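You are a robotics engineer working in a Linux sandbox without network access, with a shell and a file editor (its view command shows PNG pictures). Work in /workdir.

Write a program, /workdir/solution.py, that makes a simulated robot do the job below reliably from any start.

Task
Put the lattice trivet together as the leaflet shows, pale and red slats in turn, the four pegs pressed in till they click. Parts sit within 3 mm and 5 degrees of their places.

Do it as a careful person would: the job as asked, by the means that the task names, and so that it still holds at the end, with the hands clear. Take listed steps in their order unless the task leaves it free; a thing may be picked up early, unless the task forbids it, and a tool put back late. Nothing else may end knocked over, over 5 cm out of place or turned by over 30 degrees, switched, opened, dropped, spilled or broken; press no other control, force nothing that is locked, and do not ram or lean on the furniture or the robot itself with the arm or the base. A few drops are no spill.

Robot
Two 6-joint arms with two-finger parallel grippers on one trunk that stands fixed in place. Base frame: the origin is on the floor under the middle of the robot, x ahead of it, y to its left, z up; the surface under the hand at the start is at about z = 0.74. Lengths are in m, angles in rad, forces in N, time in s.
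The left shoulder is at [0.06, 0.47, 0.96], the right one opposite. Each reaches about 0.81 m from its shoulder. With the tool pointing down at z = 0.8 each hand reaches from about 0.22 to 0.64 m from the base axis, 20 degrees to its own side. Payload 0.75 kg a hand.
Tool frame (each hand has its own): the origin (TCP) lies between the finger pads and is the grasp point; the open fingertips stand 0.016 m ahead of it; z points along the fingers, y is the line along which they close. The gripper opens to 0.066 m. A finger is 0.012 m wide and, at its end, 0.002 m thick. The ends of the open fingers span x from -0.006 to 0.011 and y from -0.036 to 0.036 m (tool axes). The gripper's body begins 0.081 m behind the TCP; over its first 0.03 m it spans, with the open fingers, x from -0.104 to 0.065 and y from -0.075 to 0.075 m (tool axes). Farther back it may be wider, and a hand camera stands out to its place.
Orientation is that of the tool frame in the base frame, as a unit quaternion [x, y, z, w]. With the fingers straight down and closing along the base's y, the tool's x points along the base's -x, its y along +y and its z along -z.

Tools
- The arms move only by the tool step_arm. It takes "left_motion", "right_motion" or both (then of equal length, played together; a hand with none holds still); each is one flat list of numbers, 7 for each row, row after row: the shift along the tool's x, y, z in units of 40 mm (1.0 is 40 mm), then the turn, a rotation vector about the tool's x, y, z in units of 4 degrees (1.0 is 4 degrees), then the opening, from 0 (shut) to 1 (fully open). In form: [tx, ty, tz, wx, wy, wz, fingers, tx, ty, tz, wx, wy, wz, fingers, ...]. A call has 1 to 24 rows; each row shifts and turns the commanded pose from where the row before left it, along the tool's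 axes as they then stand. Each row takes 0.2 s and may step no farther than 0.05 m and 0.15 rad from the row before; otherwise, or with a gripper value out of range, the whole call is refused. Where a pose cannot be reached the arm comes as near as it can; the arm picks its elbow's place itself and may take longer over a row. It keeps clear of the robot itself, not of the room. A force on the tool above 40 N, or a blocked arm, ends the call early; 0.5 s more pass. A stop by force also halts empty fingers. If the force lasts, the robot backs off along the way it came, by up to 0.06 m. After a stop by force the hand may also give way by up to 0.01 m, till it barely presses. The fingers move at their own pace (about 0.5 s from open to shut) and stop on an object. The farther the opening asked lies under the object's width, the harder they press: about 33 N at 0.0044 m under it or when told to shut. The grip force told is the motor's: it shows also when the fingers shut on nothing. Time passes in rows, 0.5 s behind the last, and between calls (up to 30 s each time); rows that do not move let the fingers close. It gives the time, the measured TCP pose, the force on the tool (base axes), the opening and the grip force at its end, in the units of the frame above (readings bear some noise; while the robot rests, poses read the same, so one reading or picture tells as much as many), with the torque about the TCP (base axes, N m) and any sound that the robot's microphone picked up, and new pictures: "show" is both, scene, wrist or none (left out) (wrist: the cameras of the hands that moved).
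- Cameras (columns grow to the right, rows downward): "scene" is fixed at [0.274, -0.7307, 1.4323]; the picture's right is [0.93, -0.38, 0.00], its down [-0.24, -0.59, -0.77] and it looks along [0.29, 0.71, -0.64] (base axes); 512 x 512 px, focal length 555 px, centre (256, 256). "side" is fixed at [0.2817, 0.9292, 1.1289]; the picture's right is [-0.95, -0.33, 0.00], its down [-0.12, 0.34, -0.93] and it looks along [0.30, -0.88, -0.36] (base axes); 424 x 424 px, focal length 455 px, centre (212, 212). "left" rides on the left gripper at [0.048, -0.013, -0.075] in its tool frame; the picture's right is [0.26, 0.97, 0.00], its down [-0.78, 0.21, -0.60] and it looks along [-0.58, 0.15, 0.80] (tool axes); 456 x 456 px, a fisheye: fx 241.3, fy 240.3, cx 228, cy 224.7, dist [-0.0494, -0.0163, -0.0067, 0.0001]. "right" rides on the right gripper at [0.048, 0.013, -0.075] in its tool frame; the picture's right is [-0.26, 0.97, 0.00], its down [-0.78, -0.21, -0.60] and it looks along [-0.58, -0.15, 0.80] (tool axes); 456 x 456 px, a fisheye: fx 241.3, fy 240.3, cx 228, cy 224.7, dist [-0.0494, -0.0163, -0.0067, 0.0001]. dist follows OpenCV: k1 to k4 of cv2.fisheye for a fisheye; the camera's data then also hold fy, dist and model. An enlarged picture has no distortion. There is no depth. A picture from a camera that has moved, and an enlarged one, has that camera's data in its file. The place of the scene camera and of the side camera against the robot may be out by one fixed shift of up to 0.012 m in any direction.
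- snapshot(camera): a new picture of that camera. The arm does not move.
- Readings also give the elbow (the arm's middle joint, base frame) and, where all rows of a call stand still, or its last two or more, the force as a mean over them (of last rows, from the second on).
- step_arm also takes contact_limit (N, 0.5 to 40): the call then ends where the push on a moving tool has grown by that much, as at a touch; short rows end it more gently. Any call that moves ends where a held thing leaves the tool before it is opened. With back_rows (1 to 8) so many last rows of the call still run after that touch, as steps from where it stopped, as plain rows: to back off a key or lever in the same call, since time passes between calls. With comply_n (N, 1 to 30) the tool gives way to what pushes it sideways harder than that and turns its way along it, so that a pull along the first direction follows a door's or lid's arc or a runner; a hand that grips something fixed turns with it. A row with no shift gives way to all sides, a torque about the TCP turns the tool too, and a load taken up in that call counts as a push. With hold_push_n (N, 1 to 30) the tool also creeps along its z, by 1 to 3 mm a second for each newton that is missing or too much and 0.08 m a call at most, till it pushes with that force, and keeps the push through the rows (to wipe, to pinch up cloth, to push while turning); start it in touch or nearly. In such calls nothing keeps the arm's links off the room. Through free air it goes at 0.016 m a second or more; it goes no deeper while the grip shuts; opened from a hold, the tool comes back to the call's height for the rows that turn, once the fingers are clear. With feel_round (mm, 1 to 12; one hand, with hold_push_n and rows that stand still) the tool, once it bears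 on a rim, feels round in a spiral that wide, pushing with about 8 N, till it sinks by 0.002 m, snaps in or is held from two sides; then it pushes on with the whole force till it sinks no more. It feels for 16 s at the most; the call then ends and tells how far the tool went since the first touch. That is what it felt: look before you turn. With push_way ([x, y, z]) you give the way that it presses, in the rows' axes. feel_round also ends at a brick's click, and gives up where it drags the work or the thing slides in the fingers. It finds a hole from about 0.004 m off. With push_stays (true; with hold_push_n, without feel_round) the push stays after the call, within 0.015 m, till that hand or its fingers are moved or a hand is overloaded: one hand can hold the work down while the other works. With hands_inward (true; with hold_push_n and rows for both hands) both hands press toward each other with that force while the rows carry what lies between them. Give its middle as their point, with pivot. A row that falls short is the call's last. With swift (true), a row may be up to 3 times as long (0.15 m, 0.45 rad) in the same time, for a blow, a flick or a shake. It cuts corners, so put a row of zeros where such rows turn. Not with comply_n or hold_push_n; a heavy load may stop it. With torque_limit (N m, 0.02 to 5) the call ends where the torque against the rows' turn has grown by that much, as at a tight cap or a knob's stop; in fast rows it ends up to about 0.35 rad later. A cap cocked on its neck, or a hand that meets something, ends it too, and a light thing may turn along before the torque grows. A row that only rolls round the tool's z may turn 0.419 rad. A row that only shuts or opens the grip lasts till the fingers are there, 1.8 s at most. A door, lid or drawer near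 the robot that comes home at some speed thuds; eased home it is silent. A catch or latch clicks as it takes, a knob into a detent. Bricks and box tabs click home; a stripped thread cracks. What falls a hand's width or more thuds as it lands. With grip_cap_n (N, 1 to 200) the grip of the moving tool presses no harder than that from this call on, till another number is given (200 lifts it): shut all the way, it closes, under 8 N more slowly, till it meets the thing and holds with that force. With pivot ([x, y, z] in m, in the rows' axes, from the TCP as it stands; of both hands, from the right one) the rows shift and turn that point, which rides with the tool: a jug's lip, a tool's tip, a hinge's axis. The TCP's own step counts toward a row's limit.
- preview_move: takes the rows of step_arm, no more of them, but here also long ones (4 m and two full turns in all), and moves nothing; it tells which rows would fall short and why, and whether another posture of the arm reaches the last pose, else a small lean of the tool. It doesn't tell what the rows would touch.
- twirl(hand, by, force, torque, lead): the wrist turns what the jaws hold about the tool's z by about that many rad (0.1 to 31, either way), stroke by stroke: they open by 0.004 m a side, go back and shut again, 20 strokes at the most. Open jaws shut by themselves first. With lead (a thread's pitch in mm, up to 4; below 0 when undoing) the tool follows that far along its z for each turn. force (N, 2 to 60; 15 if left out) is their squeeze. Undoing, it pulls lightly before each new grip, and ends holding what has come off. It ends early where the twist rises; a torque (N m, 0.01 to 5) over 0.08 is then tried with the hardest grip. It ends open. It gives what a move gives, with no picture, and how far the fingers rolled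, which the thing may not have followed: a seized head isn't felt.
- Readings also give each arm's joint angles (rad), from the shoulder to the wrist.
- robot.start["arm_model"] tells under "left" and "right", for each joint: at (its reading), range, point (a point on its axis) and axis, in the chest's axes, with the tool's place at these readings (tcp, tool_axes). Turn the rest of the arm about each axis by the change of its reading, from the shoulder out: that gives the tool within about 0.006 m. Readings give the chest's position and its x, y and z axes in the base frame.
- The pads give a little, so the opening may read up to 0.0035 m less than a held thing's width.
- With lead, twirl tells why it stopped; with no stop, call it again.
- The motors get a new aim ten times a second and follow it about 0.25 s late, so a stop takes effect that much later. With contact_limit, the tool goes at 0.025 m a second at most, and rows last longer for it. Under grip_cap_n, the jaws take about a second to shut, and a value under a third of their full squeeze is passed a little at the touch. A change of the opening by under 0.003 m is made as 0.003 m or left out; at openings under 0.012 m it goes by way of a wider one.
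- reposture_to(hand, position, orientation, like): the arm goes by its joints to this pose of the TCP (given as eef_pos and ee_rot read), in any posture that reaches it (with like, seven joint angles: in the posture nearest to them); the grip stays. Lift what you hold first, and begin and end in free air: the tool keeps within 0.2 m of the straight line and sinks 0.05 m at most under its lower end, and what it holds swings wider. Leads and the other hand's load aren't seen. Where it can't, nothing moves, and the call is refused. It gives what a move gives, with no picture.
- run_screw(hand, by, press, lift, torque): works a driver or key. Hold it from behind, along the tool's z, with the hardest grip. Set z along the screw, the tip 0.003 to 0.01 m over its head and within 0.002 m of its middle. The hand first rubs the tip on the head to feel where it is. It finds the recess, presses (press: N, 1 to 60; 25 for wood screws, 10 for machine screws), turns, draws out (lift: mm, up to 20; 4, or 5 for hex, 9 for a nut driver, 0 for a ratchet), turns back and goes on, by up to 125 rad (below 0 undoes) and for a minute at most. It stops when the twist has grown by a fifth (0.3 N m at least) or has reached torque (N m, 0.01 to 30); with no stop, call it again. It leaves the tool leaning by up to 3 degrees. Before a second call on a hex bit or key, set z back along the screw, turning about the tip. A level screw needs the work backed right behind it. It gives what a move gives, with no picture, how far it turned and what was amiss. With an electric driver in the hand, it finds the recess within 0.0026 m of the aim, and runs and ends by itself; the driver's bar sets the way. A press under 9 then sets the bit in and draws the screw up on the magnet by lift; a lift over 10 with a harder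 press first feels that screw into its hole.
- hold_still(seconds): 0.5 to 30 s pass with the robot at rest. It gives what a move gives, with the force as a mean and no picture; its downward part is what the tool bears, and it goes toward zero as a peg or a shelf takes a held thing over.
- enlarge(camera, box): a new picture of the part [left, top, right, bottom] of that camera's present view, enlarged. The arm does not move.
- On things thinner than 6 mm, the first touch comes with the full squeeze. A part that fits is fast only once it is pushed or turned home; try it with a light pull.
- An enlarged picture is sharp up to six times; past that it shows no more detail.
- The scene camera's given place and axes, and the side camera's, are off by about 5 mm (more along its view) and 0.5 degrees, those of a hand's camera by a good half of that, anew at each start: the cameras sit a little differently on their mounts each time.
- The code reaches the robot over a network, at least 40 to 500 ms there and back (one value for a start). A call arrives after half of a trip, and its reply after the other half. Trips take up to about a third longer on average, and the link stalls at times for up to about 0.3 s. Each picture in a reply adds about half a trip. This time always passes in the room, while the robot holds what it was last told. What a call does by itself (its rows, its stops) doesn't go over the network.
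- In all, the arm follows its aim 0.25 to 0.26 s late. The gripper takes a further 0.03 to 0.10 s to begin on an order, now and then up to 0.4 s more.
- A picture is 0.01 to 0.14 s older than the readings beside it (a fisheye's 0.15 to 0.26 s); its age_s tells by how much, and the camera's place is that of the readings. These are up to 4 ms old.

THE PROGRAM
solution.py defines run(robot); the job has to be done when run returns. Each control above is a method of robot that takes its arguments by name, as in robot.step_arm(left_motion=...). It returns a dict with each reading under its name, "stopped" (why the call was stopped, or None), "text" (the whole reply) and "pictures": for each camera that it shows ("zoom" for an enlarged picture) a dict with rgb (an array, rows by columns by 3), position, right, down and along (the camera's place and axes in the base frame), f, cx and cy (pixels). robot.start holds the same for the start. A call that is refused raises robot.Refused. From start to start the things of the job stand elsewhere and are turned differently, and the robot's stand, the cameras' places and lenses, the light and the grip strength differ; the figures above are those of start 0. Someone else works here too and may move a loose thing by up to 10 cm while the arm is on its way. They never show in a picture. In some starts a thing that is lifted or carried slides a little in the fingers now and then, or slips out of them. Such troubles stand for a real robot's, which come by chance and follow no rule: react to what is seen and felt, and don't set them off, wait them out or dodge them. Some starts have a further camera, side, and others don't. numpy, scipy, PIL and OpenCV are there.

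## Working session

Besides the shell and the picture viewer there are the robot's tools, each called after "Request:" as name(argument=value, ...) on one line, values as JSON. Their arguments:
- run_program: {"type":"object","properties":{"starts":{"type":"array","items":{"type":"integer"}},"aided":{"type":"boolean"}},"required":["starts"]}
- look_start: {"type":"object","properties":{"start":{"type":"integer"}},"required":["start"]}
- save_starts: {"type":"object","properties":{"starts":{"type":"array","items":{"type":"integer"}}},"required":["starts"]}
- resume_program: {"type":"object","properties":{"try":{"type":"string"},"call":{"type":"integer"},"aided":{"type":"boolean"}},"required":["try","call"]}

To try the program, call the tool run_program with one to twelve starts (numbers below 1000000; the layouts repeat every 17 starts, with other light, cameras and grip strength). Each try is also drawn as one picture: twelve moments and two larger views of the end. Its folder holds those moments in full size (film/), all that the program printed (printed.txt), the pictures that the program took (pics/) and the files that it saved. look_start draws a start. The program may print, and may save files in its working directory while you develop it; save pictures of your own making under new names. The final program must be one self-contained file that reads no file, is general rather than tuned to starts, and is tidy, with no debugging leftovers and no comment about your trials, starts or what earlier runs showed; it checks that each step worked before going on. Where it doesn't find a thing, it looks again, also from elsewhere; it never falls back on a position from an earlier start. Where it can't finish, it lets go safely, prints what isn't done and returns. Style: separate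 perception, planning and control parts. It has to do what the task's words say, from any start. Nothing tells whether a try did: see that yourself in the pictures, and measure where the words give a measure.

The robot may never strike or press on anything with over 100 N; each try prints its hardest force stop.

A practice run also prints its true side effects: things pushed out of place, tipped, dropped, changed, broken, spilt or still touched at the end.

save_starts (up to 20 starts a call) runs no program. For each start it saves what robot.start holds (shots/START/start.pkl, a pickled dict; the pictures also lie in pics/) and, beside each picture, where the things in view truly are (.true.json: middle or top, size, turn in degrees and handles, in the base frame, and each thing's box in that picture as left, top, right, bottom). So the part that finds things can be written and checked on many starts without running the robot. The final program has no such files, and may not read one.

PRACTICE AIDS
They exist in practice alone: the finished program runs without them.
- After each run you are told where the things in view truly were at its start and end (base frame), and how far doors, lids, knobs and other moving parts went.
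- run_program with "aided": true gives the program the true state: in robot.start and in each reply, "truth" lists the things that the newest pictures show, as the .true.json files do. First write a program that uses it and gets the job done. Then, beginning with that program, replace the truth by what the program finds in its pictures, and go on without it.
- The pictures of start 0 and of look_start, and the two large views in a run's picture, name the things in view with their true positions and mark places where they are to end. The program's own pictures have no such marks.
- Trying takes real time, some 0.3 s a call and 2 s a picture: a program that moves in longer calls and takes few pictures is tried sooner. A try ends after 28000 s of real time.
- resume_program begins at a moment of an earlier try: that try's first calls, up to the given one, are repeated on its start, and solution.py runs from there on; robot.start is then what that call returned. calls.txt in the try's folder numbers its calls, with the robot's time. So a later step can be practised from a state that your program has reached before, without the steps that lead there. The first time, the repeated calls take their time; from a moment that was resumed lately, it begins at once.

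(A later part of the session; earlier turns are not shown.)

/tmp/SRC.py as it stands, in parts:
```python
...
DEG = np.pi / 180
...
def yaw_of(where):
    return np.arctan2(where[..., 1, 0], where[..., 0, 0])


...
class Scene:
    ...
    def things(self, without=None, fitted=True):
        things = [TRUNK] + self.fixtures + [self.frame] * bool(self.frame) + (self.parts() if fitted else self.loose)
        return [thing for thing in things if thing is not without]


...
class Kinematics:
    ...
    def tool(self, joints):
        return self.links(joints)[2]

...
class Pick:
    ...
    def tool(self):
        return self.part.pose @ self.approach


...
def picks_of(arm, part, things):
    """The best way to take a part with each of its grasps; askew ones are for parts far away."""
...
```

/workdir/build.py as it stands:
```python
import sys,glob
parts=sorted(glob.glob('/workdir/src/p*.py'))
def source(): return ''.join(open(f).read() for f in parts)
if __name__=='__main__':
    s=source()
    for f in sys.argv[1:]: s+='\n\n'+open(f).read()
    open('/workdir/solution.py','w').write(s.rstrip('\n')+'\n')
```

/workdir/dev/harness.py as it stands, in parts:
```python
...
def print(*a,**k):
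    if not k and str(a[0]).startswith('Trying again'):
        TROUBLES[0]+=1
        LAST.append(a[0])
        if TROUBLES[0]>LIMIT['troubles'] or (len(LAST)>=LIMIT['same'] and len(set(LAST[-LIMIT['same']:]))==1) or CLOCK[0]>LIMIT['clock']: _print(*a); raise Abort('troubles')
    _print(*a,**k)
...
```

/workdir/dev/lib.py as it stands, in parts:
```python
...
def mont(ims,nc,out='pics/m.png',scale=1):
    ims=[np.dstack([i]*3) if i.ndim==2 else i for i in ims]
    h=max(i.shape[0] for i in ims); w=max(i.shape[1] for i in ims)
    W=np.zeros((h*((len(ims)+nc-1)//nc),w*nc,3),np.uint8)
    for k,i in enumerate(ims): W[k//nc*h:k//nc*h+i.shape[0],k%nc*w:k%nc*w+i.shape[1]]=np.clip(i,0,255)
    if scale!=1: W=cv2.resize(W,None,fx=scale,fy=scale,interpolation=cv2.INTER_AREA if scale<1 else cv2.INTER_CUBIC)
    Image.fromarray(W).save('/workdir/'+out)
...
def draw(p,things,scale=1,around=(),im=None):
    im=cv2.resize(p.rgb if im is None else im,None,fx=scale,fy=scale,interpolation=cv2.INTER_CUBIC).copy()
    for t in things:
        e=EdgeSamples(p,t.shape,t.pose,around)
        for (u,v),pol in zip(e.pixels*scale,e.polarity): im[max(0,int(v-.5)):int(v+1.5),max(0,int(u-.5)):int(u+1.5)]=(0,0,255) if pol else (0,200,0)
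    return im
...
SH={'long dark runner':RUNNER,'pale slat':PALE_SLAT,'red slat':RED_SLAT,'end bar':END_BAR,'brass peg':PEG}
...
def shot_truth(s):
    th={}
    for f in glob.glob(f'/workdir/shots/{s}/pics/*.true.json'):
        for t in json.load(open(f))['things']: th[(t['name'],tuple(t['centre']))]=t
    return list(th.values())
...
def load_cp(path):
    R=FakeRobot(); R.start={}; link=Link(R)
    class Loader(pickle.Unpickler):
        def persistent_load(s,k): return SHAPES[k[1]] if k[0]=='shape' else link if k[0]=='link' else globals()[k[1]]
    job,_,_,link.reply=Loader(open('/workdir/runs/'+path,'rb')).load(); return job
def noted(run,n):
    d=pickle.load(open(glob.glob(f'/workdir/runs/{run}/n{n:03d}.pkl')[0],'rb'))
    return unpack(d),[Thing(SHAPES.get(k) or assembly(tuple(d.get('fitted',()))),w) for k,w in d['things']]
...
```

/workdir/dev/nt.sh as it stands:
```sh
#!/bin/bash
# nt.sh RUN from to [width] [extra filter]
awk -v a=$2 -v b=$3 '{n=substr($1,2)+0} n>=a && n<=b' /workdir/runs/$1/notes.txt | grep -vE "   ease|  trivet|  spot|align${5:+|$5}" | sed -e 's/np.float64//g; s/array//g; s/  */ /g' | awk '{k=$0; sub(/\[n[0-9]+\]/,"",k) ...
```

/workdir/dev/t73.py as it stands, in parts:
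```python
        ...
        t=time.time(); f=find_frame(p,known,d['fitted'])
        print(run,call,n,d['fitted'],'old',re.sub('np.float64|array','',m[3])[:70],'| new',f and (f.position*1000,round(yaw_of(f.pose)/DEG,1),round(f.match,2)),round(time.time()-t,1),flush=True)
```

```bash
cd /workdir; ls runs | grep -E "start(9|26|43|60)$"; grep -E "TROUBLE|PICK peg|SLIDE|search|slid|found" runs/045_start43/notes.txt | sed 's/np.float64//g; s/array//g' | cut -c1-260 | tail -40; tail -5 runs/045_start43/printed.txt; ls runs/045_start43 | grep -v "^n[0-9]" | head -60 | tr '\n' ' '
```

```text
005_start9
010_start9
011_start9
023_start9
024_start9
026_start9
039_start9
045_start43
#789 [n180] search [435.1 438.5 760. ] 0.045 [('peg', ([435., 439., 748.]), 78, 0.52, 0.68)]
#789  PICK peg left [434.7 438.8 748.2] 0.434 0.018 0.018 18.485 [ 2.5 -0.   9. ]
#800  TROUBLE no way to hand the peg over 
#813 [n184] search [459.3 239.8 760. ] 0.050 [('peg', ([459., 238., 759.]), 78, 0.73, 0.84)]
#813 [n185] search [459.3 239.8 760. ] 0.050 [('peg', ([459., 238., 759.]), 78, 0.73, 0.84)]
#813  PICK peg left [458.6 238.1 759.3] 0.376 0.018 0.018 18.675 [ 2.5 -0.   9. ]
#823  TROUBLE no way to hand the peg over 
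#836 [n189] search [458.4 241.3 760. ] 0.050 [('peg', ([459., 242., 759.]), 77, 0.73, 0.82)]
#836 [n190] search [458.4 241.3 760. ] 0.050 [('peg', ([459., 242., 759.]), 77, 0.73, 0.82)]
#836  PICK peg left [459.1 241.6 759.5] 1.214 0.018 0.018 22.796 [ 2.5 -0.  13. ]
#901 [n202] search [565.9 399.9 760. ] 0.045 [('peg', ([568., 400., 784.]), 3, 0.71, 0.78)]
#901 [n203] search [565.9 399.9 760. ] 0.045 [('peg', ([568., 400., 784.]), 3, 0.71, 0.78)]
#901  PICK peg left [568.  400.  784.4] 0.834 0.018 0.018 2.238 [ 2.5 -0.  13. ]
#1041  TROUBLE the peg does not click in 
#1047 [n223] search [250.9 100.  760. ] 0.050 [('peg', ([251., 102., 796.]), 7, 0.8, 0.8)]
#1047 [n224] search [250.9 100.  760. ] 0.050 [('peg', ([251., 102., 796.]), 7, 0.8, 0.8)]
#1054  PICK peg right [251.3 102.  795.8] 0.011 0.018 0.018 17.578 [ 2.5 -0.   9. ]
#1155 [n246] search [628.  455.5 760. ] 0.045 [('peg', ([626., 457., 752.]), 77, 0.65, 0.66)]
#1155 [n247] search [628.  455.5 760. ] 0.045 [('peg', ([626., 457., 752.]), 77, 0.65, 0.66)]
#1155  PICK peg left [626.3 456.6 752.4] 0.191 0.018 0.018 23.933 [ 2.5 -0.   9. ]
#1226 [n261] search [772.3 387.3 760. ] 0.045 [('peg', ([781., 393., 753.]), 99, 0.64, 0.8)]
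#1226 [n262] search [772.3 387.3 760. ] 0.045 [('peg', ([781., 393., 753.]), 99, 0.64, 0.8)]
#1226  PICK peg left [781.4 392.7 752.5] 12.994 0.008 0.048 39.744 [-10.9  -0.   27.9]
#1236  TROUBLE the fingers missed their hold 
#1242 [n264] search [781.6 393.9 760. ] 0.050 [('peg', ([805., 416., 751.]), 80, 0.77, 0.74)]
#1242 [n265] search [781.6 393.9 760. ] 0.050 [('peg', ([805., 416., 751.]), 80, 0.77, 0.74)]
#1242  TROUBLE the peg can't be gripped where it lies 
#1249 [n266] search [805.1 416.1 760. ] 0.045 [('peg', ([805., 417., 754.]), 79, 0.61, 0.6)]
#1249 [n267] search [805.1 416.1 760. ] 0.045 [('peg', ([805., 417., 754.]), 79, 0.61, 0.6)]
#1249  TROUBLE the peg can't be gripped where it lies 
#1287  found [('peg', 805, 417, 750, 78, 0.68)]
#1295 [n281] search [805.3 417.4 760. ] 0.045 [('peg', ([804., 417., 755.]), 76, 0.64, 0.66)]
#1295 [n282] search [805.3 417.4 760. ] 0.045 [('peg', ([804., 417., 755.]), 76, 0.64, 0.66)]
#1295  TROUBLE the peg can't be gripped where it lies 
#1303 [n283] search [804.1 416.9 760. ] 0.045 [('peg', ([805., 417., 754.]), 78, 0.62, 0.65)]
#1303 [n284] search [804.1 416.9 760. ] 0.045 [('peg', ([805., 417., 754.]), 78, 0.62, 0.65)]
#1303  TROUBLE the peg can't be gripped where it lies 
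#1311 [n285] search [805.  416.6 760. ] 0.045 [('peg', ([804., 417., 755.]), 77, 0.61, 0.61)]
#1311 [n286] search [805.  416.6 760. ] 0.045 [('peg', ([804., 417., 755.]), 77, 0.61, 0.61)]
#1311  TROUBLE the peg can't be gripped where it lies 
Trying again: the peg can't be gripped where it lies.
Trying again: the peg can't be gripped where it lies.
Trying again: the peg can't be gripped where it lies.
ABORT troubles
clock 3055 calls 1311 cpu 378
calls.txt cp_1005.pkl cp_1047.pkl cp_1054.pkl cp_1124.pkl cp_1141.pkl cp_1147.pkl cp_1195.pkl cp_1214.pkl cp_1220.pkl cp_1242.pkl cp_1287.pkl cp_1295.pkl cp_1303.pkl cp_204.pkl cp_249.pkl cp_256.pkl cp_462.pkl cp_500.pkl cp_507.pkl cp_543.pkl cp_550.pkl cp_582.pkl cp_589.pkl cp_616.pkl cp_623.pkl cp_648.pkl cp_655.pkl cp_686.pkl cp_693.pkl cp_718.pkl cp_726.pkl cp_746.pkl cp_753.pkl cp_775.pkl cp_781.pkl cp_813.pkl cp_836.pkl cp_871.pkl cp_889.pkl cp_895.pkl film film.png notes.txt pics printed.txt solution.py texts.txt 
```

```bash
cd /workdir; cat src/p0_head.py | sed -n 1,40p; sed -n 1,175p src/p1_model.py
```

```text
"""Puts the lattice trivet together with two arms and their hand cameras.

The file has five parts: models (geometry, shapes, kinematics), perception,
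planning, control, and the job that ties them together.
"""
import collections
import contextlib
import functools
import itertools

import cv2
import numpy as np
from scipy.optimize import least_squares
from scipy.spatial.transform import Rotation

MM = 0.001
DEG = np.pi / 180
X, Y, Z = np.eye(3)


class Trouble(Exception):
    """A step did not work out."""


# =============================================================================
# Models: geometry
# =============================================================================

def turn(vector):
    """Rotation matrices of rotation vectors."""
    vector = np.array(vector, float)
    return Rotation.from_rotvec(vector.reshape(-1, 3)).as_matrix().reshape(vector.shape + (3,))


def rotvec(rotation):
    """Rotation vectors of rotation matrices or poses."""
    matrix = np.array(rotation[..., :3, :3])
    return Rotation.from_matrix(matrix.reshape(-1, 3, 3)).as_rotvec().reshape(matrix.shape[:-1])


# =============================================================================
# Models: the parts of the trivet
# =============================================================================

TABLE = 0.74
BOARD_THICKNESS = 0.010
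FRAME_HEIGHT = 0.025
POCKET_DEPTH = 0.020
RUNNER_ROWS = np.array([-45, 0, 45]) * MM
SLAT_ROWS = np.array([-86, -43, 0, 43, 86]) * MM
HOLE_X, HOLE_Y = 0.130, 0.068
HOLE_RIM = 0.0057
NOTCH_WIDTH = 0.013
CHAMFER = 0.0015


def line_edge(start, end, face, other_face, convex=True):
    """Samples of an edge: point, tangent, its faces' normals, convexity, length."""
    start, end = np.asarray(start, float), np.asarray(end, float)
    length = norm(end - start)
    count = max(3, int(length / 0.005))
    points = start + np.outer((np.arange(count) + 0.8) / (count + 0.6), end - start)
    rest = np.r_[unit(end - start), face, other_face, convex, length / count]
    return np.c_[points, np.tile(rest, (count, 1))]


def round_edge(centre, radius, face, outward=1, count=16):
    """Samples of a cylinder's rim, or with outward 0 of a hole's."""
    spokes = turn(np.outer(np.arange(count) * 2 * np.pi / count, Z)) @ X
    return np.c_[centre + radius * spokes, np.cross(Z, spokes), np.tile(face, (count, 1)),
                 outward * spokes, np.ones(count), np.full(count, radius * 2 * np.pi / count)]


def prism_edges(outline, axis, depth, pocket=False):
    """Edges of a prism that reaches from its anticlockwise outline against axis."""
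    ahead = np.roll(outline, -1, 0)
    normals = unit(np.cross(ahead - outline, axis)) * (-1 if pocket else 1)
    drop, edges = -depth * axis, []
    for i, (a, b) in enumerate(zip(outline, ahead)):
        if norm(b - a) > 2 * CHAMFER:
            edges.append(line_edge(a, b, axis, normals[i]))
            edges.append(line_edge(a + drop, b + drop, axis if pocket else -axis, normals[i], not pocket))
        edges.append(line_edge(a, a + drop, normals[i - 1], normals[i], normals[i - 1] @ (b - a) < 0))
    return edges


def rectangle(half_x, half_y, z):
    return np.array([[-half_x, -half_y, z], [half_x, -half_y, z], [half_x, half_y, z], [-half_x, half_y, z]])


class Shape:
    """A part's solid as boxes and its edges as samples, z up as in the finished trivet."""

    def __init__(self, name, material, boxes, edges=(np.zeros((0, 14)),)):
        self.name, self.material = name, material
        self.boxes = np.sort(np.array(boxes, float), axis=1)
        self.bounds = np.array([self.boxes[:, 0].min(0), self.boxes[:, 1].max(0)])
        self.size = self.bounds[1] - self.bounds[0]
        self.edges = np.vstack(edges)
        self.symmetries = spin(Z, np.array([0, np.pi]))

    def points(self):
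        return np.vstack([box_points(box, 0.013) for box in self.boxes])

    def edges_from(self, eye):
        """The edge samples for an eye at this place in the shape's frame."""
        return self.edges

    def covers(self, eye, points):
        """Whether the rays from eye through points meet the shape's material."""
        return np.isfinite(first_hit(eye, points, self.boxes))


class NotchedBar(Shape):
    """A runner (notches up, way 1) or a slat (notches down, way -1)."""

    def __init__(self, name, material, length, height, rows, depth, way):
        half, top, side, c = length / 2, height / 2, 0.006, CHAMFER
        ends = np.r_[half, np.add.outer(rows[::-1], [NOTCH_WIDTH / 2, -NOTCH_WIDTH / 2]).ravel(), -half]
        profile = [(-half, -top), (half, -top)]
        boxes = [[[-half, -side, -top * way], [half, side, (top - depth) * way]]]
        for a, b in ends.reshape(-1, 2):
            profile += [(a, top - depth)] * bool(a < half)
            profile += [(a, top - c), (a - c, top), (b + c, top), (b, top - c)]
            profile += [(b, top - depth)] * bool(b > -half)
            boxes.append([[a, -side, -top * way], [b, side, top * way]])
        outline = np.array([(x, -side * way, z * way) for x, z in profile])
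        super().__init__(name, material, boxes, prism_edges(outline, -Y * way, 2 * side))
        self.teeth, self.tooth_width = ends.reshape(-1, 2).mean(1), ends[2] - ends[3]
        self.way, self.notch_floor = way, top - depth


class EndBar(Shape):
    def __init__(self):
        edges = prism_edges(rectangle(0.085, 0.014, 0.006), Z, 0.012)
        for x, way in itertools.product((-HOLE_Y, HOLE_Y), (-1, 1)):
            edges.append(round_edge([x, 0, 0.006 * way], HOLE_RIM, Z * way, 0))
        super().__init__("end bar", "dark", [[[-0.085, -0.014, -0.006], [0.085, 0.014, 0.006]]], edges)
        self.symmetries = np.vstack([self.symmetries, self.symmetries @ spin(X, np.pi)])
        self.teeth = np.linspace(-0.072, 0.072, 7)


class Peg(Shape):
    """A peg with its origin in the middle of its head and its shaft along -z; both ends are rounded."""

    HEAD, SHAFT, ROUNDING = 0.011, 0.026, 0.002

    def __init__(self):
        self.cylinders = [(0.009, -self.HEAD / 2, self.HEAD / 2), (0.004, -self.HEAD / 2 - self.SHAFT, -self.HEAD / 2)]
        boxes = [[[-r, -r, low], [r, r, high]] for r, low, high in self.cylinders]
        super().__init__("peg", "brass", boxes, [round_edge(-self.HEAD / 2 * Z, 0.009, -Z, count=32)])
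        self.boxes = self.boxes * [0.7, 0.7, 1]
        self.points = np.vstack([round_edge(z * Z, radius, Z, count=12)[:, :3]
                                 for radius, low, high in self.cylinders for z in np.linspace(low, high, 3)])
        self.symmetries = spin(Z, np.arange(24) * 15 * DEG)

    def edges_from(self, eye):
        edges, towards = [self.edges], unit(eye * [1, 1, 0])
        for (radius, low, high), end in zip(self.cylinders, (1, -1)):
            for side in np.outer((-radius, radius), np.cross(Z, towards)):
                ends = side + np.outer(np.linspace(low + 1.2 * MM, high - 1.2 * MM, 3 - end), Z)
                edges += [line_edge(a, b, towards, -towards) for a, b in zip(ends, ends[1:])]
            rim = round_edge(((high if end > 0 else low) - end * self.ROUNDING) * Z, radius - self.ROUNDING, Z,
                             count=24 + 8 * end)
            sights = unit(eye - rim[:, :3])
            normals = unit(np.cross(rim[:, 3:6], sights))
            normals *= np.sign(normals @ (end * Z) + (normals * rim[:, 9:12]).sum(1))[:, None]
            outline = (normals @ (end * Z) > -0.1) & ((normals * rim[:, 9:12]).sum(1) > -0.1)
            edges.append(np.c_[rim[:, :3] + self.ROUNDING * normals, rim[:, 3:6], sights, -sights, rim[:, 12:]][outline])
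        return np.vstack(edges)

    def covers(self, eye, points):
        ray, hit = points - eye, np.zeros(len(points), bool)
        nearest = -(ray[:, :2] @ eye[:2]) / np.maximum((ray[:, :2] ** 2).sum(1), 1e-12)
        for radius, low, high in self.cylinders:
            ends = (np.array([[low], [high]]) - eye[2]) / np.where(ray[:, 2] == 0, 1e-9, ray[:, 2])
            share = np.clip(nearest, ends.min(0), ends.max(0))
            hit |= norm(eye[:2] + share[:, None] * ray[:, :2]) < radius
        return hit


def tip_of(peg):
    """Where the tip of a peg at this pose is."""
    return peg[:3, 3] - (Peg.HEAD / 2 + Peg.SHAFT) * peg[:3, 2]


class Frame(Shape):
    """The frame with its origin in the middle of its top; its material is the grey floor."""

    OUTER, INNER, SLOT_END, SLOT_HALF = (0.145, 0.085), (0.115, 0.075), 0.1367, 0.0066

    def __init__(self):
        (ox, oy), (ix, iy), end, low = self.OUTER, self.INNER, self.SLOT_END, -FRAME_HEIGHT
        steps = np.r_[-iy, np.add.outer(RUNNER_ROWS, [-self.SLOT_HALF, self.SLOT_HALF]).ravel(), iy]
        side = [(end if i % 2 else ix, y, 0) for i in range(7) for y in steps[i:i + 2]]
        pocket = np.vstack([side, np.multiply(side, [-1, -1, 0])])
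        edges = prism_edges(rectangle(ox, oy, 0), Z, FRAME_HEIGHT) + prism_edges(pocket, Z, POCKET_DEPTH, True)
        edges = [edge[edge[:, 2] > low + MM] for edge in edges]
        boxes = [[[-ox, -oy, low], [ox, oy, -POCKET_DEPTH]]]
        for way in (-1, 1):
            boxes += [[[-ox, way * iy, low], [ox, way * oy, 0]], [[way * end, -oy, low], [way * ox, oy, 0]]]
            boxes += [[[way * ix, a, low], [way * ox, b, 0]] for a, b in steps.reshape(-1, 2)]
            edges += [round_edge([way * HOLE_X, y, 0], 0.0044, Z, 0) for y in (-HOLE_Y, HOLE_Y)]
        super().__init__("frame", "grey", boxes, edges)

    def covers(self, eye, points):
        floor = first_hit(eye, points, self.boxes[:1])
        return floor < first_hit(eye, points, self.boxes[1:] + np.array([[-1e-5], [1e-5]]))


FRAME = Frame()
RUNNER = NotchedBar("runner", "dark", 0.272, 0.020, SLAT_ROWS, 0.010, 1)
PALE_SLAT = NotchedBar("pale slat", "pale", 0.146, 0.026, RUNNER_ROWS, 0.007, -1)
RED_SLAT = NotchedBar("red slat", "red", 0.146, 0.026, RUNNER_ROWS, 0.007, -1)
```

```bash
cd /workdir/dev; cat > t75.py <<'E'
from lib import *
for s in sorted(int(d.split('/')[-1]) for d in glob.glob('/workdir/shots/*')):
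    T=shot_truth(s)
    far=sorted(((min(np.hypot(t['centre'][0]-.06,t['centre'][1]-y) for y in(.47,-.47)),t['name'],np.round(t['centre'],3).tolist(),t.get('tilt'),t.get('yaw')) for t in T if t['name'] in SH),reverse=True)[:3]
    print(s,[(round(f[0],3),)+f[1:] for f in far])
E
python3 t75.py | sed 's/np.float64//g'; grep -E "found" ../runs/045_start43/notes.txt | head -2 | sed 's/np.float64//g'; tail -30 ../runs/039_start9/printed.txt | cut -c1-250; grep -E "PICK peg|SLIDE|TROUBLE" ../runs/039_start9/notes.txt | cut -c1-200
```

```text
0 [((0.684), 'pale slat', [0.727, -0.32, 0.746], 90, -90.0), ((0.678), 'brass peg', [0.736, 0.424, 0.747], 78, 30.0), ((0.62), 'end bar', [0.654, -0.292, 0.756], 0, 2.0)]
1 [((0.643), 'brass peg', [0.697, 0.379, 0.757], 79, -141.0), ((0.613), 'end bar', [0.655, -0.323, 0.756], 0, -30.0), ((0.552), 'red slat', [0.583, -0.295, 0.763], 0, -95.0)]
2 [((0.703), 'brass peg', [0.763, 0.467, 0.747], 79, -172.0), ((0.667), 'end bar', [0.7, -0.281, 0.756], 7, 126.0), ((0.623), 'brass peg', [0.683, 0.447, 0.757], 79, -80.0)]
3 [((0.681), 'brass peg', [0.736, 0.39, 0.747], 79, 32.0), ((0.667), 'red slat', [0.694, -0.263, 0.763], 0, 14.0), ((0.659), 'end bar', [0.704, -0.33, 0.756], 0, 84.0)]
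4 [((0.674), 'end bar', [0.719, -0.327, 0.756], 8, -131.0), ((0.66), 'long dark runner', [0.694, 0.285, 0.76], 0, -91.0), ((0.562), 'red slat', [0.585, -0.27, 0.763], 0, 92.0)]
5 [((0.674), 'end bar', [0.722, -0.342, 0.755], 6, 65.0), ((0.627), 'brass peg', [0.681, 0.382, 0.748], 82, 166.0), ((0.587), 'long dark runner', [0.601, 0.241, 0.76], 0, -173.0)]
6 [((0.67), 'end bar', [0.718, -0.346, 0.755], 11, -27.0), ((0.639), 'brass peg', [0.696, 0.411, 0.757], 79, -108.0), ((0.592), 'red slat', [0.614, -0.262, 0.763], 0, -98.0)]
7 [((0.704), 'brass peg', [0.745, 0.308, 0.747], 79, -41.0), ((0.661), 'brass peg', [0.577, 0.058, 0.747], 79, -108.0), ((0.651), 'end bar', [0.701, -0.356, 0.755], 6, -92.0)]
8 [((0.652), 'end bar', [0.689, -0.298, 0.756], 0, 24.0), ((0.646), 'brass peg', [0.706, 0.446, 0.757], 78, -5.0), ((0.612), 'brass peg', [0.672, 0.493, 0.747], 79, -134.0)]
9 [((0.717), 'brass peg', [0.773, 0.397, 0.752], 99, -45.0), ((0.716), 'end bar', [0.763, -0.334, 0.755], 7, 112.0), ((0.601), 'red slat', [0.641, -0.315, 0.763], 0, 77.0)]
10 [((0.668), 'end bar', [0.708, -0.309, 0.756], 0, -59.0), ((0.605), 'brass peg', [0.665, 0.446, 0.747], 79, -47.0), ((0.568), 'pale slat', [0.552, -0.187, 0.763], 0, -170.0)]
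11 [((0.65), 'brass peg', [0.707, 0.404, 0.747], 78, -81.0), ((0.618), 'end bar', [0.674, -0.401, 0.756], 0, 161.0), ((0.596), 'brass peg', [0.543, 0.12, 0.752], 101, -80.0)]
12 [((0.661), 'brass peg', [0.701, 0.307, 0.757], 79, -113.0), ((0.61), 'end bar', [0.635, -0.265, 0.756], 0, -173.0), ((0.603), 'brass peg', [0.657, 0.386, 0.747], 78, -93.0)]
13 [((0.668), 'end bar', [0.719, -0.363, 0.755], 6, -71.0), ((0.62), 'brass peg', [0.675, 0.393, 0.757], 79, -64.0), ((0.583), 'long dark runner', [0.568, 0.183, 0.76], 0, 174.0)]
14 [((0.656), 'end bar', [0.708, -0.369, 0.755], 10, -151.0), ((0.59), 'brass peg', [0.643, 0.38, 0.747], 78, -158.0), ((0.572), 'long dark runner', [0.535, 0.151, 0.76], 0, 0.0)]
15 [((0.714), 'end bar', [0.761, -0.336, 0.756], 0, 132.0), ((0.676), 'brass peg', [0.731, 0.387, 0.757], 79, 45.0), ((0.622), 'brass peg', [0.681, 0.436, 0.748], 85, -158.0)]
16 [((0.659), 'end bar', [0.701, -0.317, 0.756], 0, 48.0), ((0.645), 'brass peg', [0.69, 0.331, 0.757], 79, 169.0), ((0.622), 'brass peg', [0.681, 0.439, 0.758], 180, 87.0)]
#81  found [('run', 582, 294, 759, 0, 0.59), ('run', 582, 250, 759, 0, 0.54), ('run', 582, 206, 759, 0, 0.49), ('red', 639, -311, 760, 0, 0.71), ('red', 596, -290, 760, 0, 0.63), ('end', 762, -329, 754, 6, 0.63), ('end', 597, 343, 754, 1, 0.57), ('pal', 497, -316, 762, 2, 0.64), ('pal', 551, -288, 760, 3, 0.5), ('peg', 772, 387, 750, 97, 0.44), ('peg', 627, 455, 745, 178, 0.42), ('peg', 565, 399, 777, 3, 0.32), ('peg', 435, 438, 748, 78, 0.33)]
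#132  found [('run', 582, 294, 759, 0, 0.59), ('run', 582, 250, 759, 0, 0.54), ('run', 582, 206, 759, 0, 0.49), ('red', 639, -311, 760, 0, 0.71), ('red', 596, -290, 760, 0, 0.63), ('end', 762, -329, 754, 6, 0.63), ('end', 597, 343, 754, 1, 0.57), ('pal', 497, -316, 762, 2, 0.64), ('pal', 551, -288, 760, 3, 0.5), ('peg', 772, 387, 750, 97, 0.44), ('peg', 627, 455, 745, 178, 0.42), ('peg', 565, 399, 777, 3, 0.32), ('peg', 435, 438, 748, 78, 0.33)]
Trying again: no end bar can be made out.
Trying again: no end bar can be made out.
Trying again: no end bar can be made out.
ABORT troubles
clock 1426 calls 664 cpu 124
#585  TROUBLE no end bar can be made out 
#626  TROUBLE no end bar can be made out 
#664  TROUBLE no end bar can be made out 
```

```bash
cd /workdir; sed -n 175,426p src/p1_model.py
```

```text
RED_SLAT = NotchedBar("red slat", "red", 0.146, 0.026, RUNNER_ROWS, 0.007, -1)
END_BAR = EndBar()
PEG = Peg()
PEG_LYING = 79 * DEG

# The leaflet's steps in order: a shape and its place in the frame's frame.
STEPS = (
    [(RUNNER, flat_pose(0, y, -0.010, 0)) for y in RUNNER_ROWS]
    + [(PALE_SLAT, flat_pose(x, 0, -0.004, np.pi / 2)) for x in SLAT_ROWS[::2]]
    + [(RED_SLAT, flat_pose(x, 0, -0.004, np.pi / 2)) for x in SLAT_ROWS[1::2]]
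    + [(END_BAR, flat_pose(x, 0, 0.006, np.pi / 2)) for x in (-HOLE_X, HOLE_X)]
    + [(PEG, flat_pose(x, y, 0.0175, 0)) for x in (-HOLE_X, HOLE_X) for y in (-HOLE_Y, HOLE_Y)]
)
GROUPS = [[0, 1, 2], [3, 4, 5], [6, 7], [8, 9], [10, 11, 12, 13]]
BAR_OF = {10: 8, 11: 8, 12: 9, 13: 9}
KINDS = (RUNNER, RED_SLAT, END_BAR, PALE_SLAT, PEG)


@functools.lru_cache(None)
def assembly(steps):
    """The frame with the parts of these steps in their places, as one shape."""
    members = [(FRAME, pose())] + [STEPS[step] for step in steps]
    edges = [np.c_[apply(place, shape.edges[:, :3]),
                   (shape.edges[:, 3:12].reshape(-1, 3) @ place[:3, :3].T).reshape(-1, 9), shape.edges[:, 12:]]
             for shape, place in members]
    return Shape("trivet", "grey", np.vstack([apply(place, shape.boxes) for shape, place in members]), edges)


class Thing:
    """A shape at a pose, and how well the pictures bear that out."""

    evidence = match = seen = 0.0
    inspected = False

    def __init__(self, shape, where, score=1.0):
        self.shape, self.pose, self.score = shape, where, score

    @property
    def position(self):
        return self.pose[:3, 3]

    @property
    def points(self):
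        return apply(self.pose, self.shape.points)

    @property
    def extent(self):
        """Opposite corners of the level box around it."""
        corners = apply(self.pose, np.stack(combinations(*self.shape.bounds.T), 1))
        return np.array([corners.min(0), corners.max(0)])


def distance_from(thing, spot):
    return box_distance(apply(inverse(thing.pose), spot[None]), thing.shape.bounds)[0]


def displacement(thing, other):
    """How far a point of a thing's outline lies at most from its like on another."""
    return norm(apply(thing.pose, thing.shape.bounds) - apply(other.pose, thing.shape.bounds)).max()


def block(name, x, y, z, holes=(), rounding=0.0):
    """A plain box with its origin in the middle of its foot, holes along its top, and rounded upright edges."""
    edges = prism_edges(rectangle(x / 2, y / 2, z), Z, z) + [round_edge([at, 0, z], 0.0046, Z, 0) for at in holes]
    halves = np.unique([x / 2, y / 2] - rounding * np.array([[0, 0.8], [0.25, 0.25], [0.8, 0]]), axis=0)
    return Shape(name, "wood", [[[-a, -b, 0], [a, b, z]] for a, b in halves], edges)


def ground(points, things):
    """The height of what lies under points: the table, or one of these level things."""
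    heights = np.full(points.shape[:-1], TABLE)
    for thing in things:
        near = ((points[..., :2] > thing.extent[0, :2]) & (points[..., :2] < thing.extent[1, :2])).all(-1)
        local = apply(inverse(thing.pose), points[near])[:, None, :2]
        low, high = np.moveaxis(thing.shape.boxes, 1, 0)
        over = ((local > low[:, :2]) & (local < high[:, :2])).all(-1)
        heights[near] = np.maximum(heights[near], (over * (thing.position[2] + high[:, 2])).max(1))
    return heights


def clearance(points, things, margins=0.0, enough=0.02, floor=TABLE):
    """How far each set of points stays from the table and the things, up to enough."""
    flat = points.reshape(-1, 3)
    gaps = flat[:, 2] - floor
    extents = [thing.extent + np.array([[-1], [1]]) * (enough + np.max(margins)) for thing in things]
    low = np.flatnonzero(flat[:, 2] < max((extent[1, 2] for extent in extents), default=0))
    x, y, z = np.ascontiguousarray(flat[low].T)
    for thing, ((x0, y0, _), (x1, y1, z1)) in zip(things, extents):
        near = low[(z < z1) & (x > x0) & (x < x1) & (y > y0) & (y < y1)]
        local = apply(inverse(thing.pose), flat[near])
        for box in thing.shape.boxes if len(near) else ():
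            gaps[near] = np.minimum(gaps[near], box_distance(local, box))
    return np.minimum((gaps.reshape(points.shape[:-1]) - margins).min(-1), enough)


TRUNK = Thing(block("robot's trunk", 0.06, 1.1, 0.093), shift([0.148, 0, TABLE]))


class Scene:
    """What is known of the table; the fitted parts are kept by step, in the frame's frame."""

    def __init__(self):
        self.table = self.frame = None
        self.loose, self.fitted = [], {}
        self.fixtures = [Thing(block("unexplored", 0.3, 0.7, 0.28), shift([0.84, 0, TABLE]))]

    def parts(self):
        return self.loose + [self.placed(step) for step in self.fitted]

    def placed(self, step):
        """A fitted part in the base frame."""
        return Thing(STEPS[step][0], self.frame.pose @ self.fitted[step].pose)

    @property
    def trivet(self):
        """The frame and the fitted parts, as one thing."""
        return Thing(assembly(tuple(sorted(self.fitted))), self.frame.pose)

    def hole_for(self, step):
        """The middle of the upper rim of the end bar's hole that a peg's step goes through."""
        holes = apply(self.fitted[BAR_OF[step]].pose, np.outer([-HOLE_Y, HOLE_Y], X))
        hole = min(holes, key=lambda hole: norm(hole - STEPS[step][1][:3, 3]))
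        return apply(self.frame.pose, np.array([[*hole[:2], END_BAR.size[2]]]))[0]

    def pegs_in(self, bar):
        """The pegs that are in the end bar of this step."""
        return [self.placed(step) for step in self.fitted if BAR_OF.get(step) == bar]

    def missing(self, shape):
        """How many parts of a shape are neither fitted nor known to lie somewhere."""
        return sum(wanted is shape for wanted, _ in STEPS) - sum(part.shape is shape for part in self.parts())

    def things(self, without=None, fitted=True):
        things = [TRUNK] + self.fixtures + [self.frame] * bool(self.frame) + (self.parts() if fitted else self.loose)
        return [thing for thing in things if thing is not without]


# =============================================================================
# Models: the arms
# =============================================================================

UPPER_ARM = np.array([0.05955, 0, 0.3])
FOREARM = 0.3
HAND = 0.1997
JOINT_LOW = np.array([-1.6, -1.6, 0.15, -2.2, 0.12, -2.85])
JOINT_HIGH = np.array([1.6, 1.18, 2.9, 2.2, 2.1, 2.85])
FULL_OPENING = 0.066
FINGERTIP = np.array([0.0025, 0, 0.016])
FINGERTIP_HALF_WIDTH = 0.005

# Cross sections of a finger: z, least and greatest x, inner and outer y from its pad.
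FINGER = np.array([[16, -2.4, 7.4, 0, 2.6], [-20, -16, 14, 3, 18.5], [-32, -22, 16, 4.5, 22],
                   [-40, -26, 25, 5, 24], [-48, -28, 27, 5.5, 25], [-75, -21, 20, 6.5, 25]]) * MM


def finger_corners(gap, heights):
    """Corners of both fingers' cross sections, by finger, height and corner."""
    z, low, high, inner, outer = [np.interp(-heights, -FINGER[:, 0], column) for column in FINGER.T]
    corners = np.array([[x, gap / 2 + y, z] for x in (low, high) for y in (inner, outer)]).transpose(2, 0, 1)
    return np.array([corners, corners * [1, -1, 1]])


class Hand(Shape):
    """The gripper at a gap, in the tool frame, with the room that its points should keep."""

    BODY = np.array([[[-22, -75, -100], [22, 75, -70]], [[-35, -30, -200], [35, 30, -90]],
                     [[38, -24, -86], [61, 24, -66]], [[-108, -23, -136], [-66, 23, -95]]]) * MM

    def __init__(self, gap):
        corners = finger_corners(gap, np.array([16, 12, 8, 3, -3, -11, -20, -32, -42, -55, -70]) * MM)
        slices = np.concatenate([corners[:, :-1], corners[:, 1:]], 2).reshape(-1, 8, 3)
        super().__init__("hand", "dark", np.vstack([np.stack([slices.min(1), slices.max(1)], 1), self.BODY]))
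        middles = (corners[:, :, :2] + corners[:, :, 2:]) / 2
        self.points = np.vstack([corners.reshape(-1, 3), middles.reshape(-1, 3)]
                                + [box_points(box, 0.03) for box in self.BODY])
        self.margins = 0.04 * norm(self.points * [1, 0.5, 1] - FINGERTIP)


FOREARM_BULK = Shape("forearm", "dark", [[[-0.035, -0.035, -0.03], [0.035, 0.035, FOREARM + 0.03]]])


class Fingertips(Shape):
    """The outlines of both fingertips at a gap, about the place of the camera that sees them."""

    RIDGES = np.array([[[7.4, 2.6, 16], [12.4, 14.1, -10]], [[7.4, -0.3, 16], [-2.3, -0.3, 16]],
                       [[-2.3, -0.3, 16], [-11.5, 2.1, -10]]]) * MM

    def __init__(self, gap, camera):
        ridges = [(ridge + Y * gap / 2) * [1, way, 1] - camera for way in (1, -1) for ridge in self.RIDGES]
        edges = [line_edge(*np.linspace(a, b, 3)[i:i + 2], X, -X) for a, b in ridges for i in (0, 1)]
        super().__init__("fingertips", "dark", [[[0, 0, -1], [MM, MM, -0.9]]], edges)
        self.corners = [np.vstack(ridges[:3]), np.vstack(ridges[3:])]

    def covers(self, eye, points):
        def flat(places):
            return np.float32((places - eye)[:, :2] / (places - eye)[:, 2:])
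        hulls = [cv2.convexHull(flat(corners)) for corners in self.corners]
        return np.array([any(cv2.pointPolygonTest(hull, spot.tolist(), False) > 0 for hull in hulls)
                         for spot in flat(points)])


class Kinematics:
    """Joint readings and tool poses of one arm, with corrections of its joints, base and hand."""

    def __init__(self, side, corrections=np.zeros(18)):
        self.sign = -1 if side == "left" else 1
        self.shoulder = np.array([0.06, -0.47 * self.sign, 0.96])
        self.offsets = corrections[:6]
        self.base = shift(self.shoulder) @ nudge(corrections[6:12])
        self.hand = shift(HAND * Z) @ nudge(corrections[12:])

    def links(self, joints):
        """Poses of the elbow, the wrist and the tool."""
        q = np.moveaxis(joints + self.offsets, -1, 0)
        elbow = self.base @ spin(Z, self.sign * q[0]) @ spin(Y, q[1]) @ shift(UPPER_ARM)
        wrist = elbow @ spin(Y, q[2]) @ shift(FOREARM * Z)
        return elbow, wrist, wrist @ spin(Z, self.sign * q[3]) @ spin(Y, q[4]) @ spin(Z, self.sign * q[5]) @ self.hand

    def tool(self, joints):
        return self.links(joints)[2]

    def joints(self, tool):
        wrist = inverse(self.base) @ tool @ inverse(self.hand)
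        x, y, z = np.moveaxis(wrist[..., :3, 3], -1, 0)
        upper, skew = norm(UPPER_ARM), np.arctan2(UPPER_ARM[0], UPPER_ARM[2])
        bend = np.arccos(np.clip((x * x + y * y + z * z - upper ** 2 - FOREARM ** 2) / (2 * upper * FOREARM), -1, 1))
        waist = np.arctan2(y, x)
        shoulder = (np.arctan2(np.hypot(x, y), z) - skew
                    - np.arctan2(FOREARM * np.sin(bend), upper + FOREARM * np.cos(bend)))
        rest = inverse(spin(Z, waist) @ spin(Y, shoulder + bend + skew)) @ wrist
        return np.stack([self.sign * waist, shoulder, bend + skew,
                         self.sign * np.arctan2(rest[..., 1, 2], rest[..., 0, 2]),
                         np.arccos(np.clip(rest[..., 2, 2], -1, 1)),
                         self.sign * np.arctan2(rest[..., 2, 1], -rest[..., 2, 0])], -1) - self.offsets

    def stretch(self, tool):
        """Distance from the shoulder to the wrist."""
        return norm((tool @ inverse(self.hand))[..., :3, 3] - self.base[:3, 3])

    def reaches(self, tool, limit):
        """Whether tool poses lie within this stretch and the joints' ranges."""
        near = self.stretch(tool) < limit
        joints = self.joints(tool[near])
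        near[near] = ((joints > JOINT_LOW) & (joints < JOINT_HIGH)).all(-1)
        return near

    def shoulder_load(self, joints):
        """Torque of the arm's weight at the shoulder."""
        elbow, wrist, tool = [norm(link[..., :2, 3] - self.shoulder[:2]) for link in self.links(joints)]
        return 8.8 * elbow + 7.0 * wrist + 3.8 * tool
```

```bash
cd /workdir; dev/nt.sh 045_start43 1226 1243 220 "ease" ; cd dev; cat > t76.py <<'E'
from lib import *
ims=[]
for n in (261,262,263,264):
    p,th=noted('045_start43',n); ims.append(draw(p,th,1.5))
mont(ims,2,scale=.8)
job=load_cp('045_start43/cp_1220.pkl'); sc=job.scene
p,th=noted('045_start43',262); peg=th[0]
print(peg.pose, [ (t.shape.name,t.position*1000,t.shape.size*1000,yaw_of(t.pose)/DEG) for t in sc.fixtures])
sc.loose=[peg]
P=sorted(picks_of(job.arms[0],peg,sc.things(without=peg)),key=lambda p:p.cost)
for q in P[:12]: print(round(q.cost,1),q.width,round(q.span,3),int(np.arccos(-q.tool[2,2])/DEG),q.tool[:3,1],q.tool[:3,3]*1000)
E
python3 t76.py
```

```text
#1226 [n261] search [772.3 387.3 760. ] 0.045 [('peg', ([781., 393., 753.]), 99, 0.64, 0.8)]
#1226 PICK peg left [781.4 392.7 752.5] 12.994 0.008 0.048 39.744 [-10.9 -0. 27.9]
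#1229 [n263] pick peg 0.566 0.737 0.805 [13.7 2.4 1.8 0.8 1. -0.7]
#1232 close_on [-3.2 -0.9 -3.6 -0.8 -0.2 -0.8] None
#1233 gap 0.000
#1236 TROUBLE the fingers missed their hold 
#1242 [n264] search [781.6 393.9 760. ] 0.050 [('peg', ([805., 416., 751.]), 80, 0.77, 0.74)]
#1242 boards [(0.8711377904447405)]
#1242 drags 0.000 0 False
#1242 == checkpoint [12] clock 2864 cpu 308
#1242 TROUBLE the peg can't be gripped where it lies 
#1242 drags 0.000 0 False
#1242 == checkpoint [12] clock 2864 cpu 317
[[-0.09  0.75  0.65  0.78]
 [ 0.15  0.66 -0.74  0.39]
 [-0.98  0.03 -0.17  0.75]
 [ 0.    0.    0.    1.  ]] [('board', array([599.09, 302.19, 740.  ]), array([330., 240.,  10.]), np.float64(-0.2615690073849572)), ('board', array([ 594.68, -288.89,  740.  ]), array([330., 240.,  10.]), np.float64(-2.3736461431303812)), ('peg holder', array([597.16, 399.62, 750.  ]), array([220.,  26.,  28.]), np.float64(-0.031915536748112434)), ('leaflet', array([760.  ,   6.65, 740.  ]), array([120., 460., 300.]), np.float64(0.0)), ('cloth', array([  0.,   0., 740.]), array([162., 176.,  90.]), np.float64(0.0)), ('cloth', array([  0.,   0., 740.]), array([212., 238.,  90.]), np.float64(0.0))]
13.0 0.008 0.048 39 [-0.13  0.97 -0.22] [762.73 410.24 767.41]
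```

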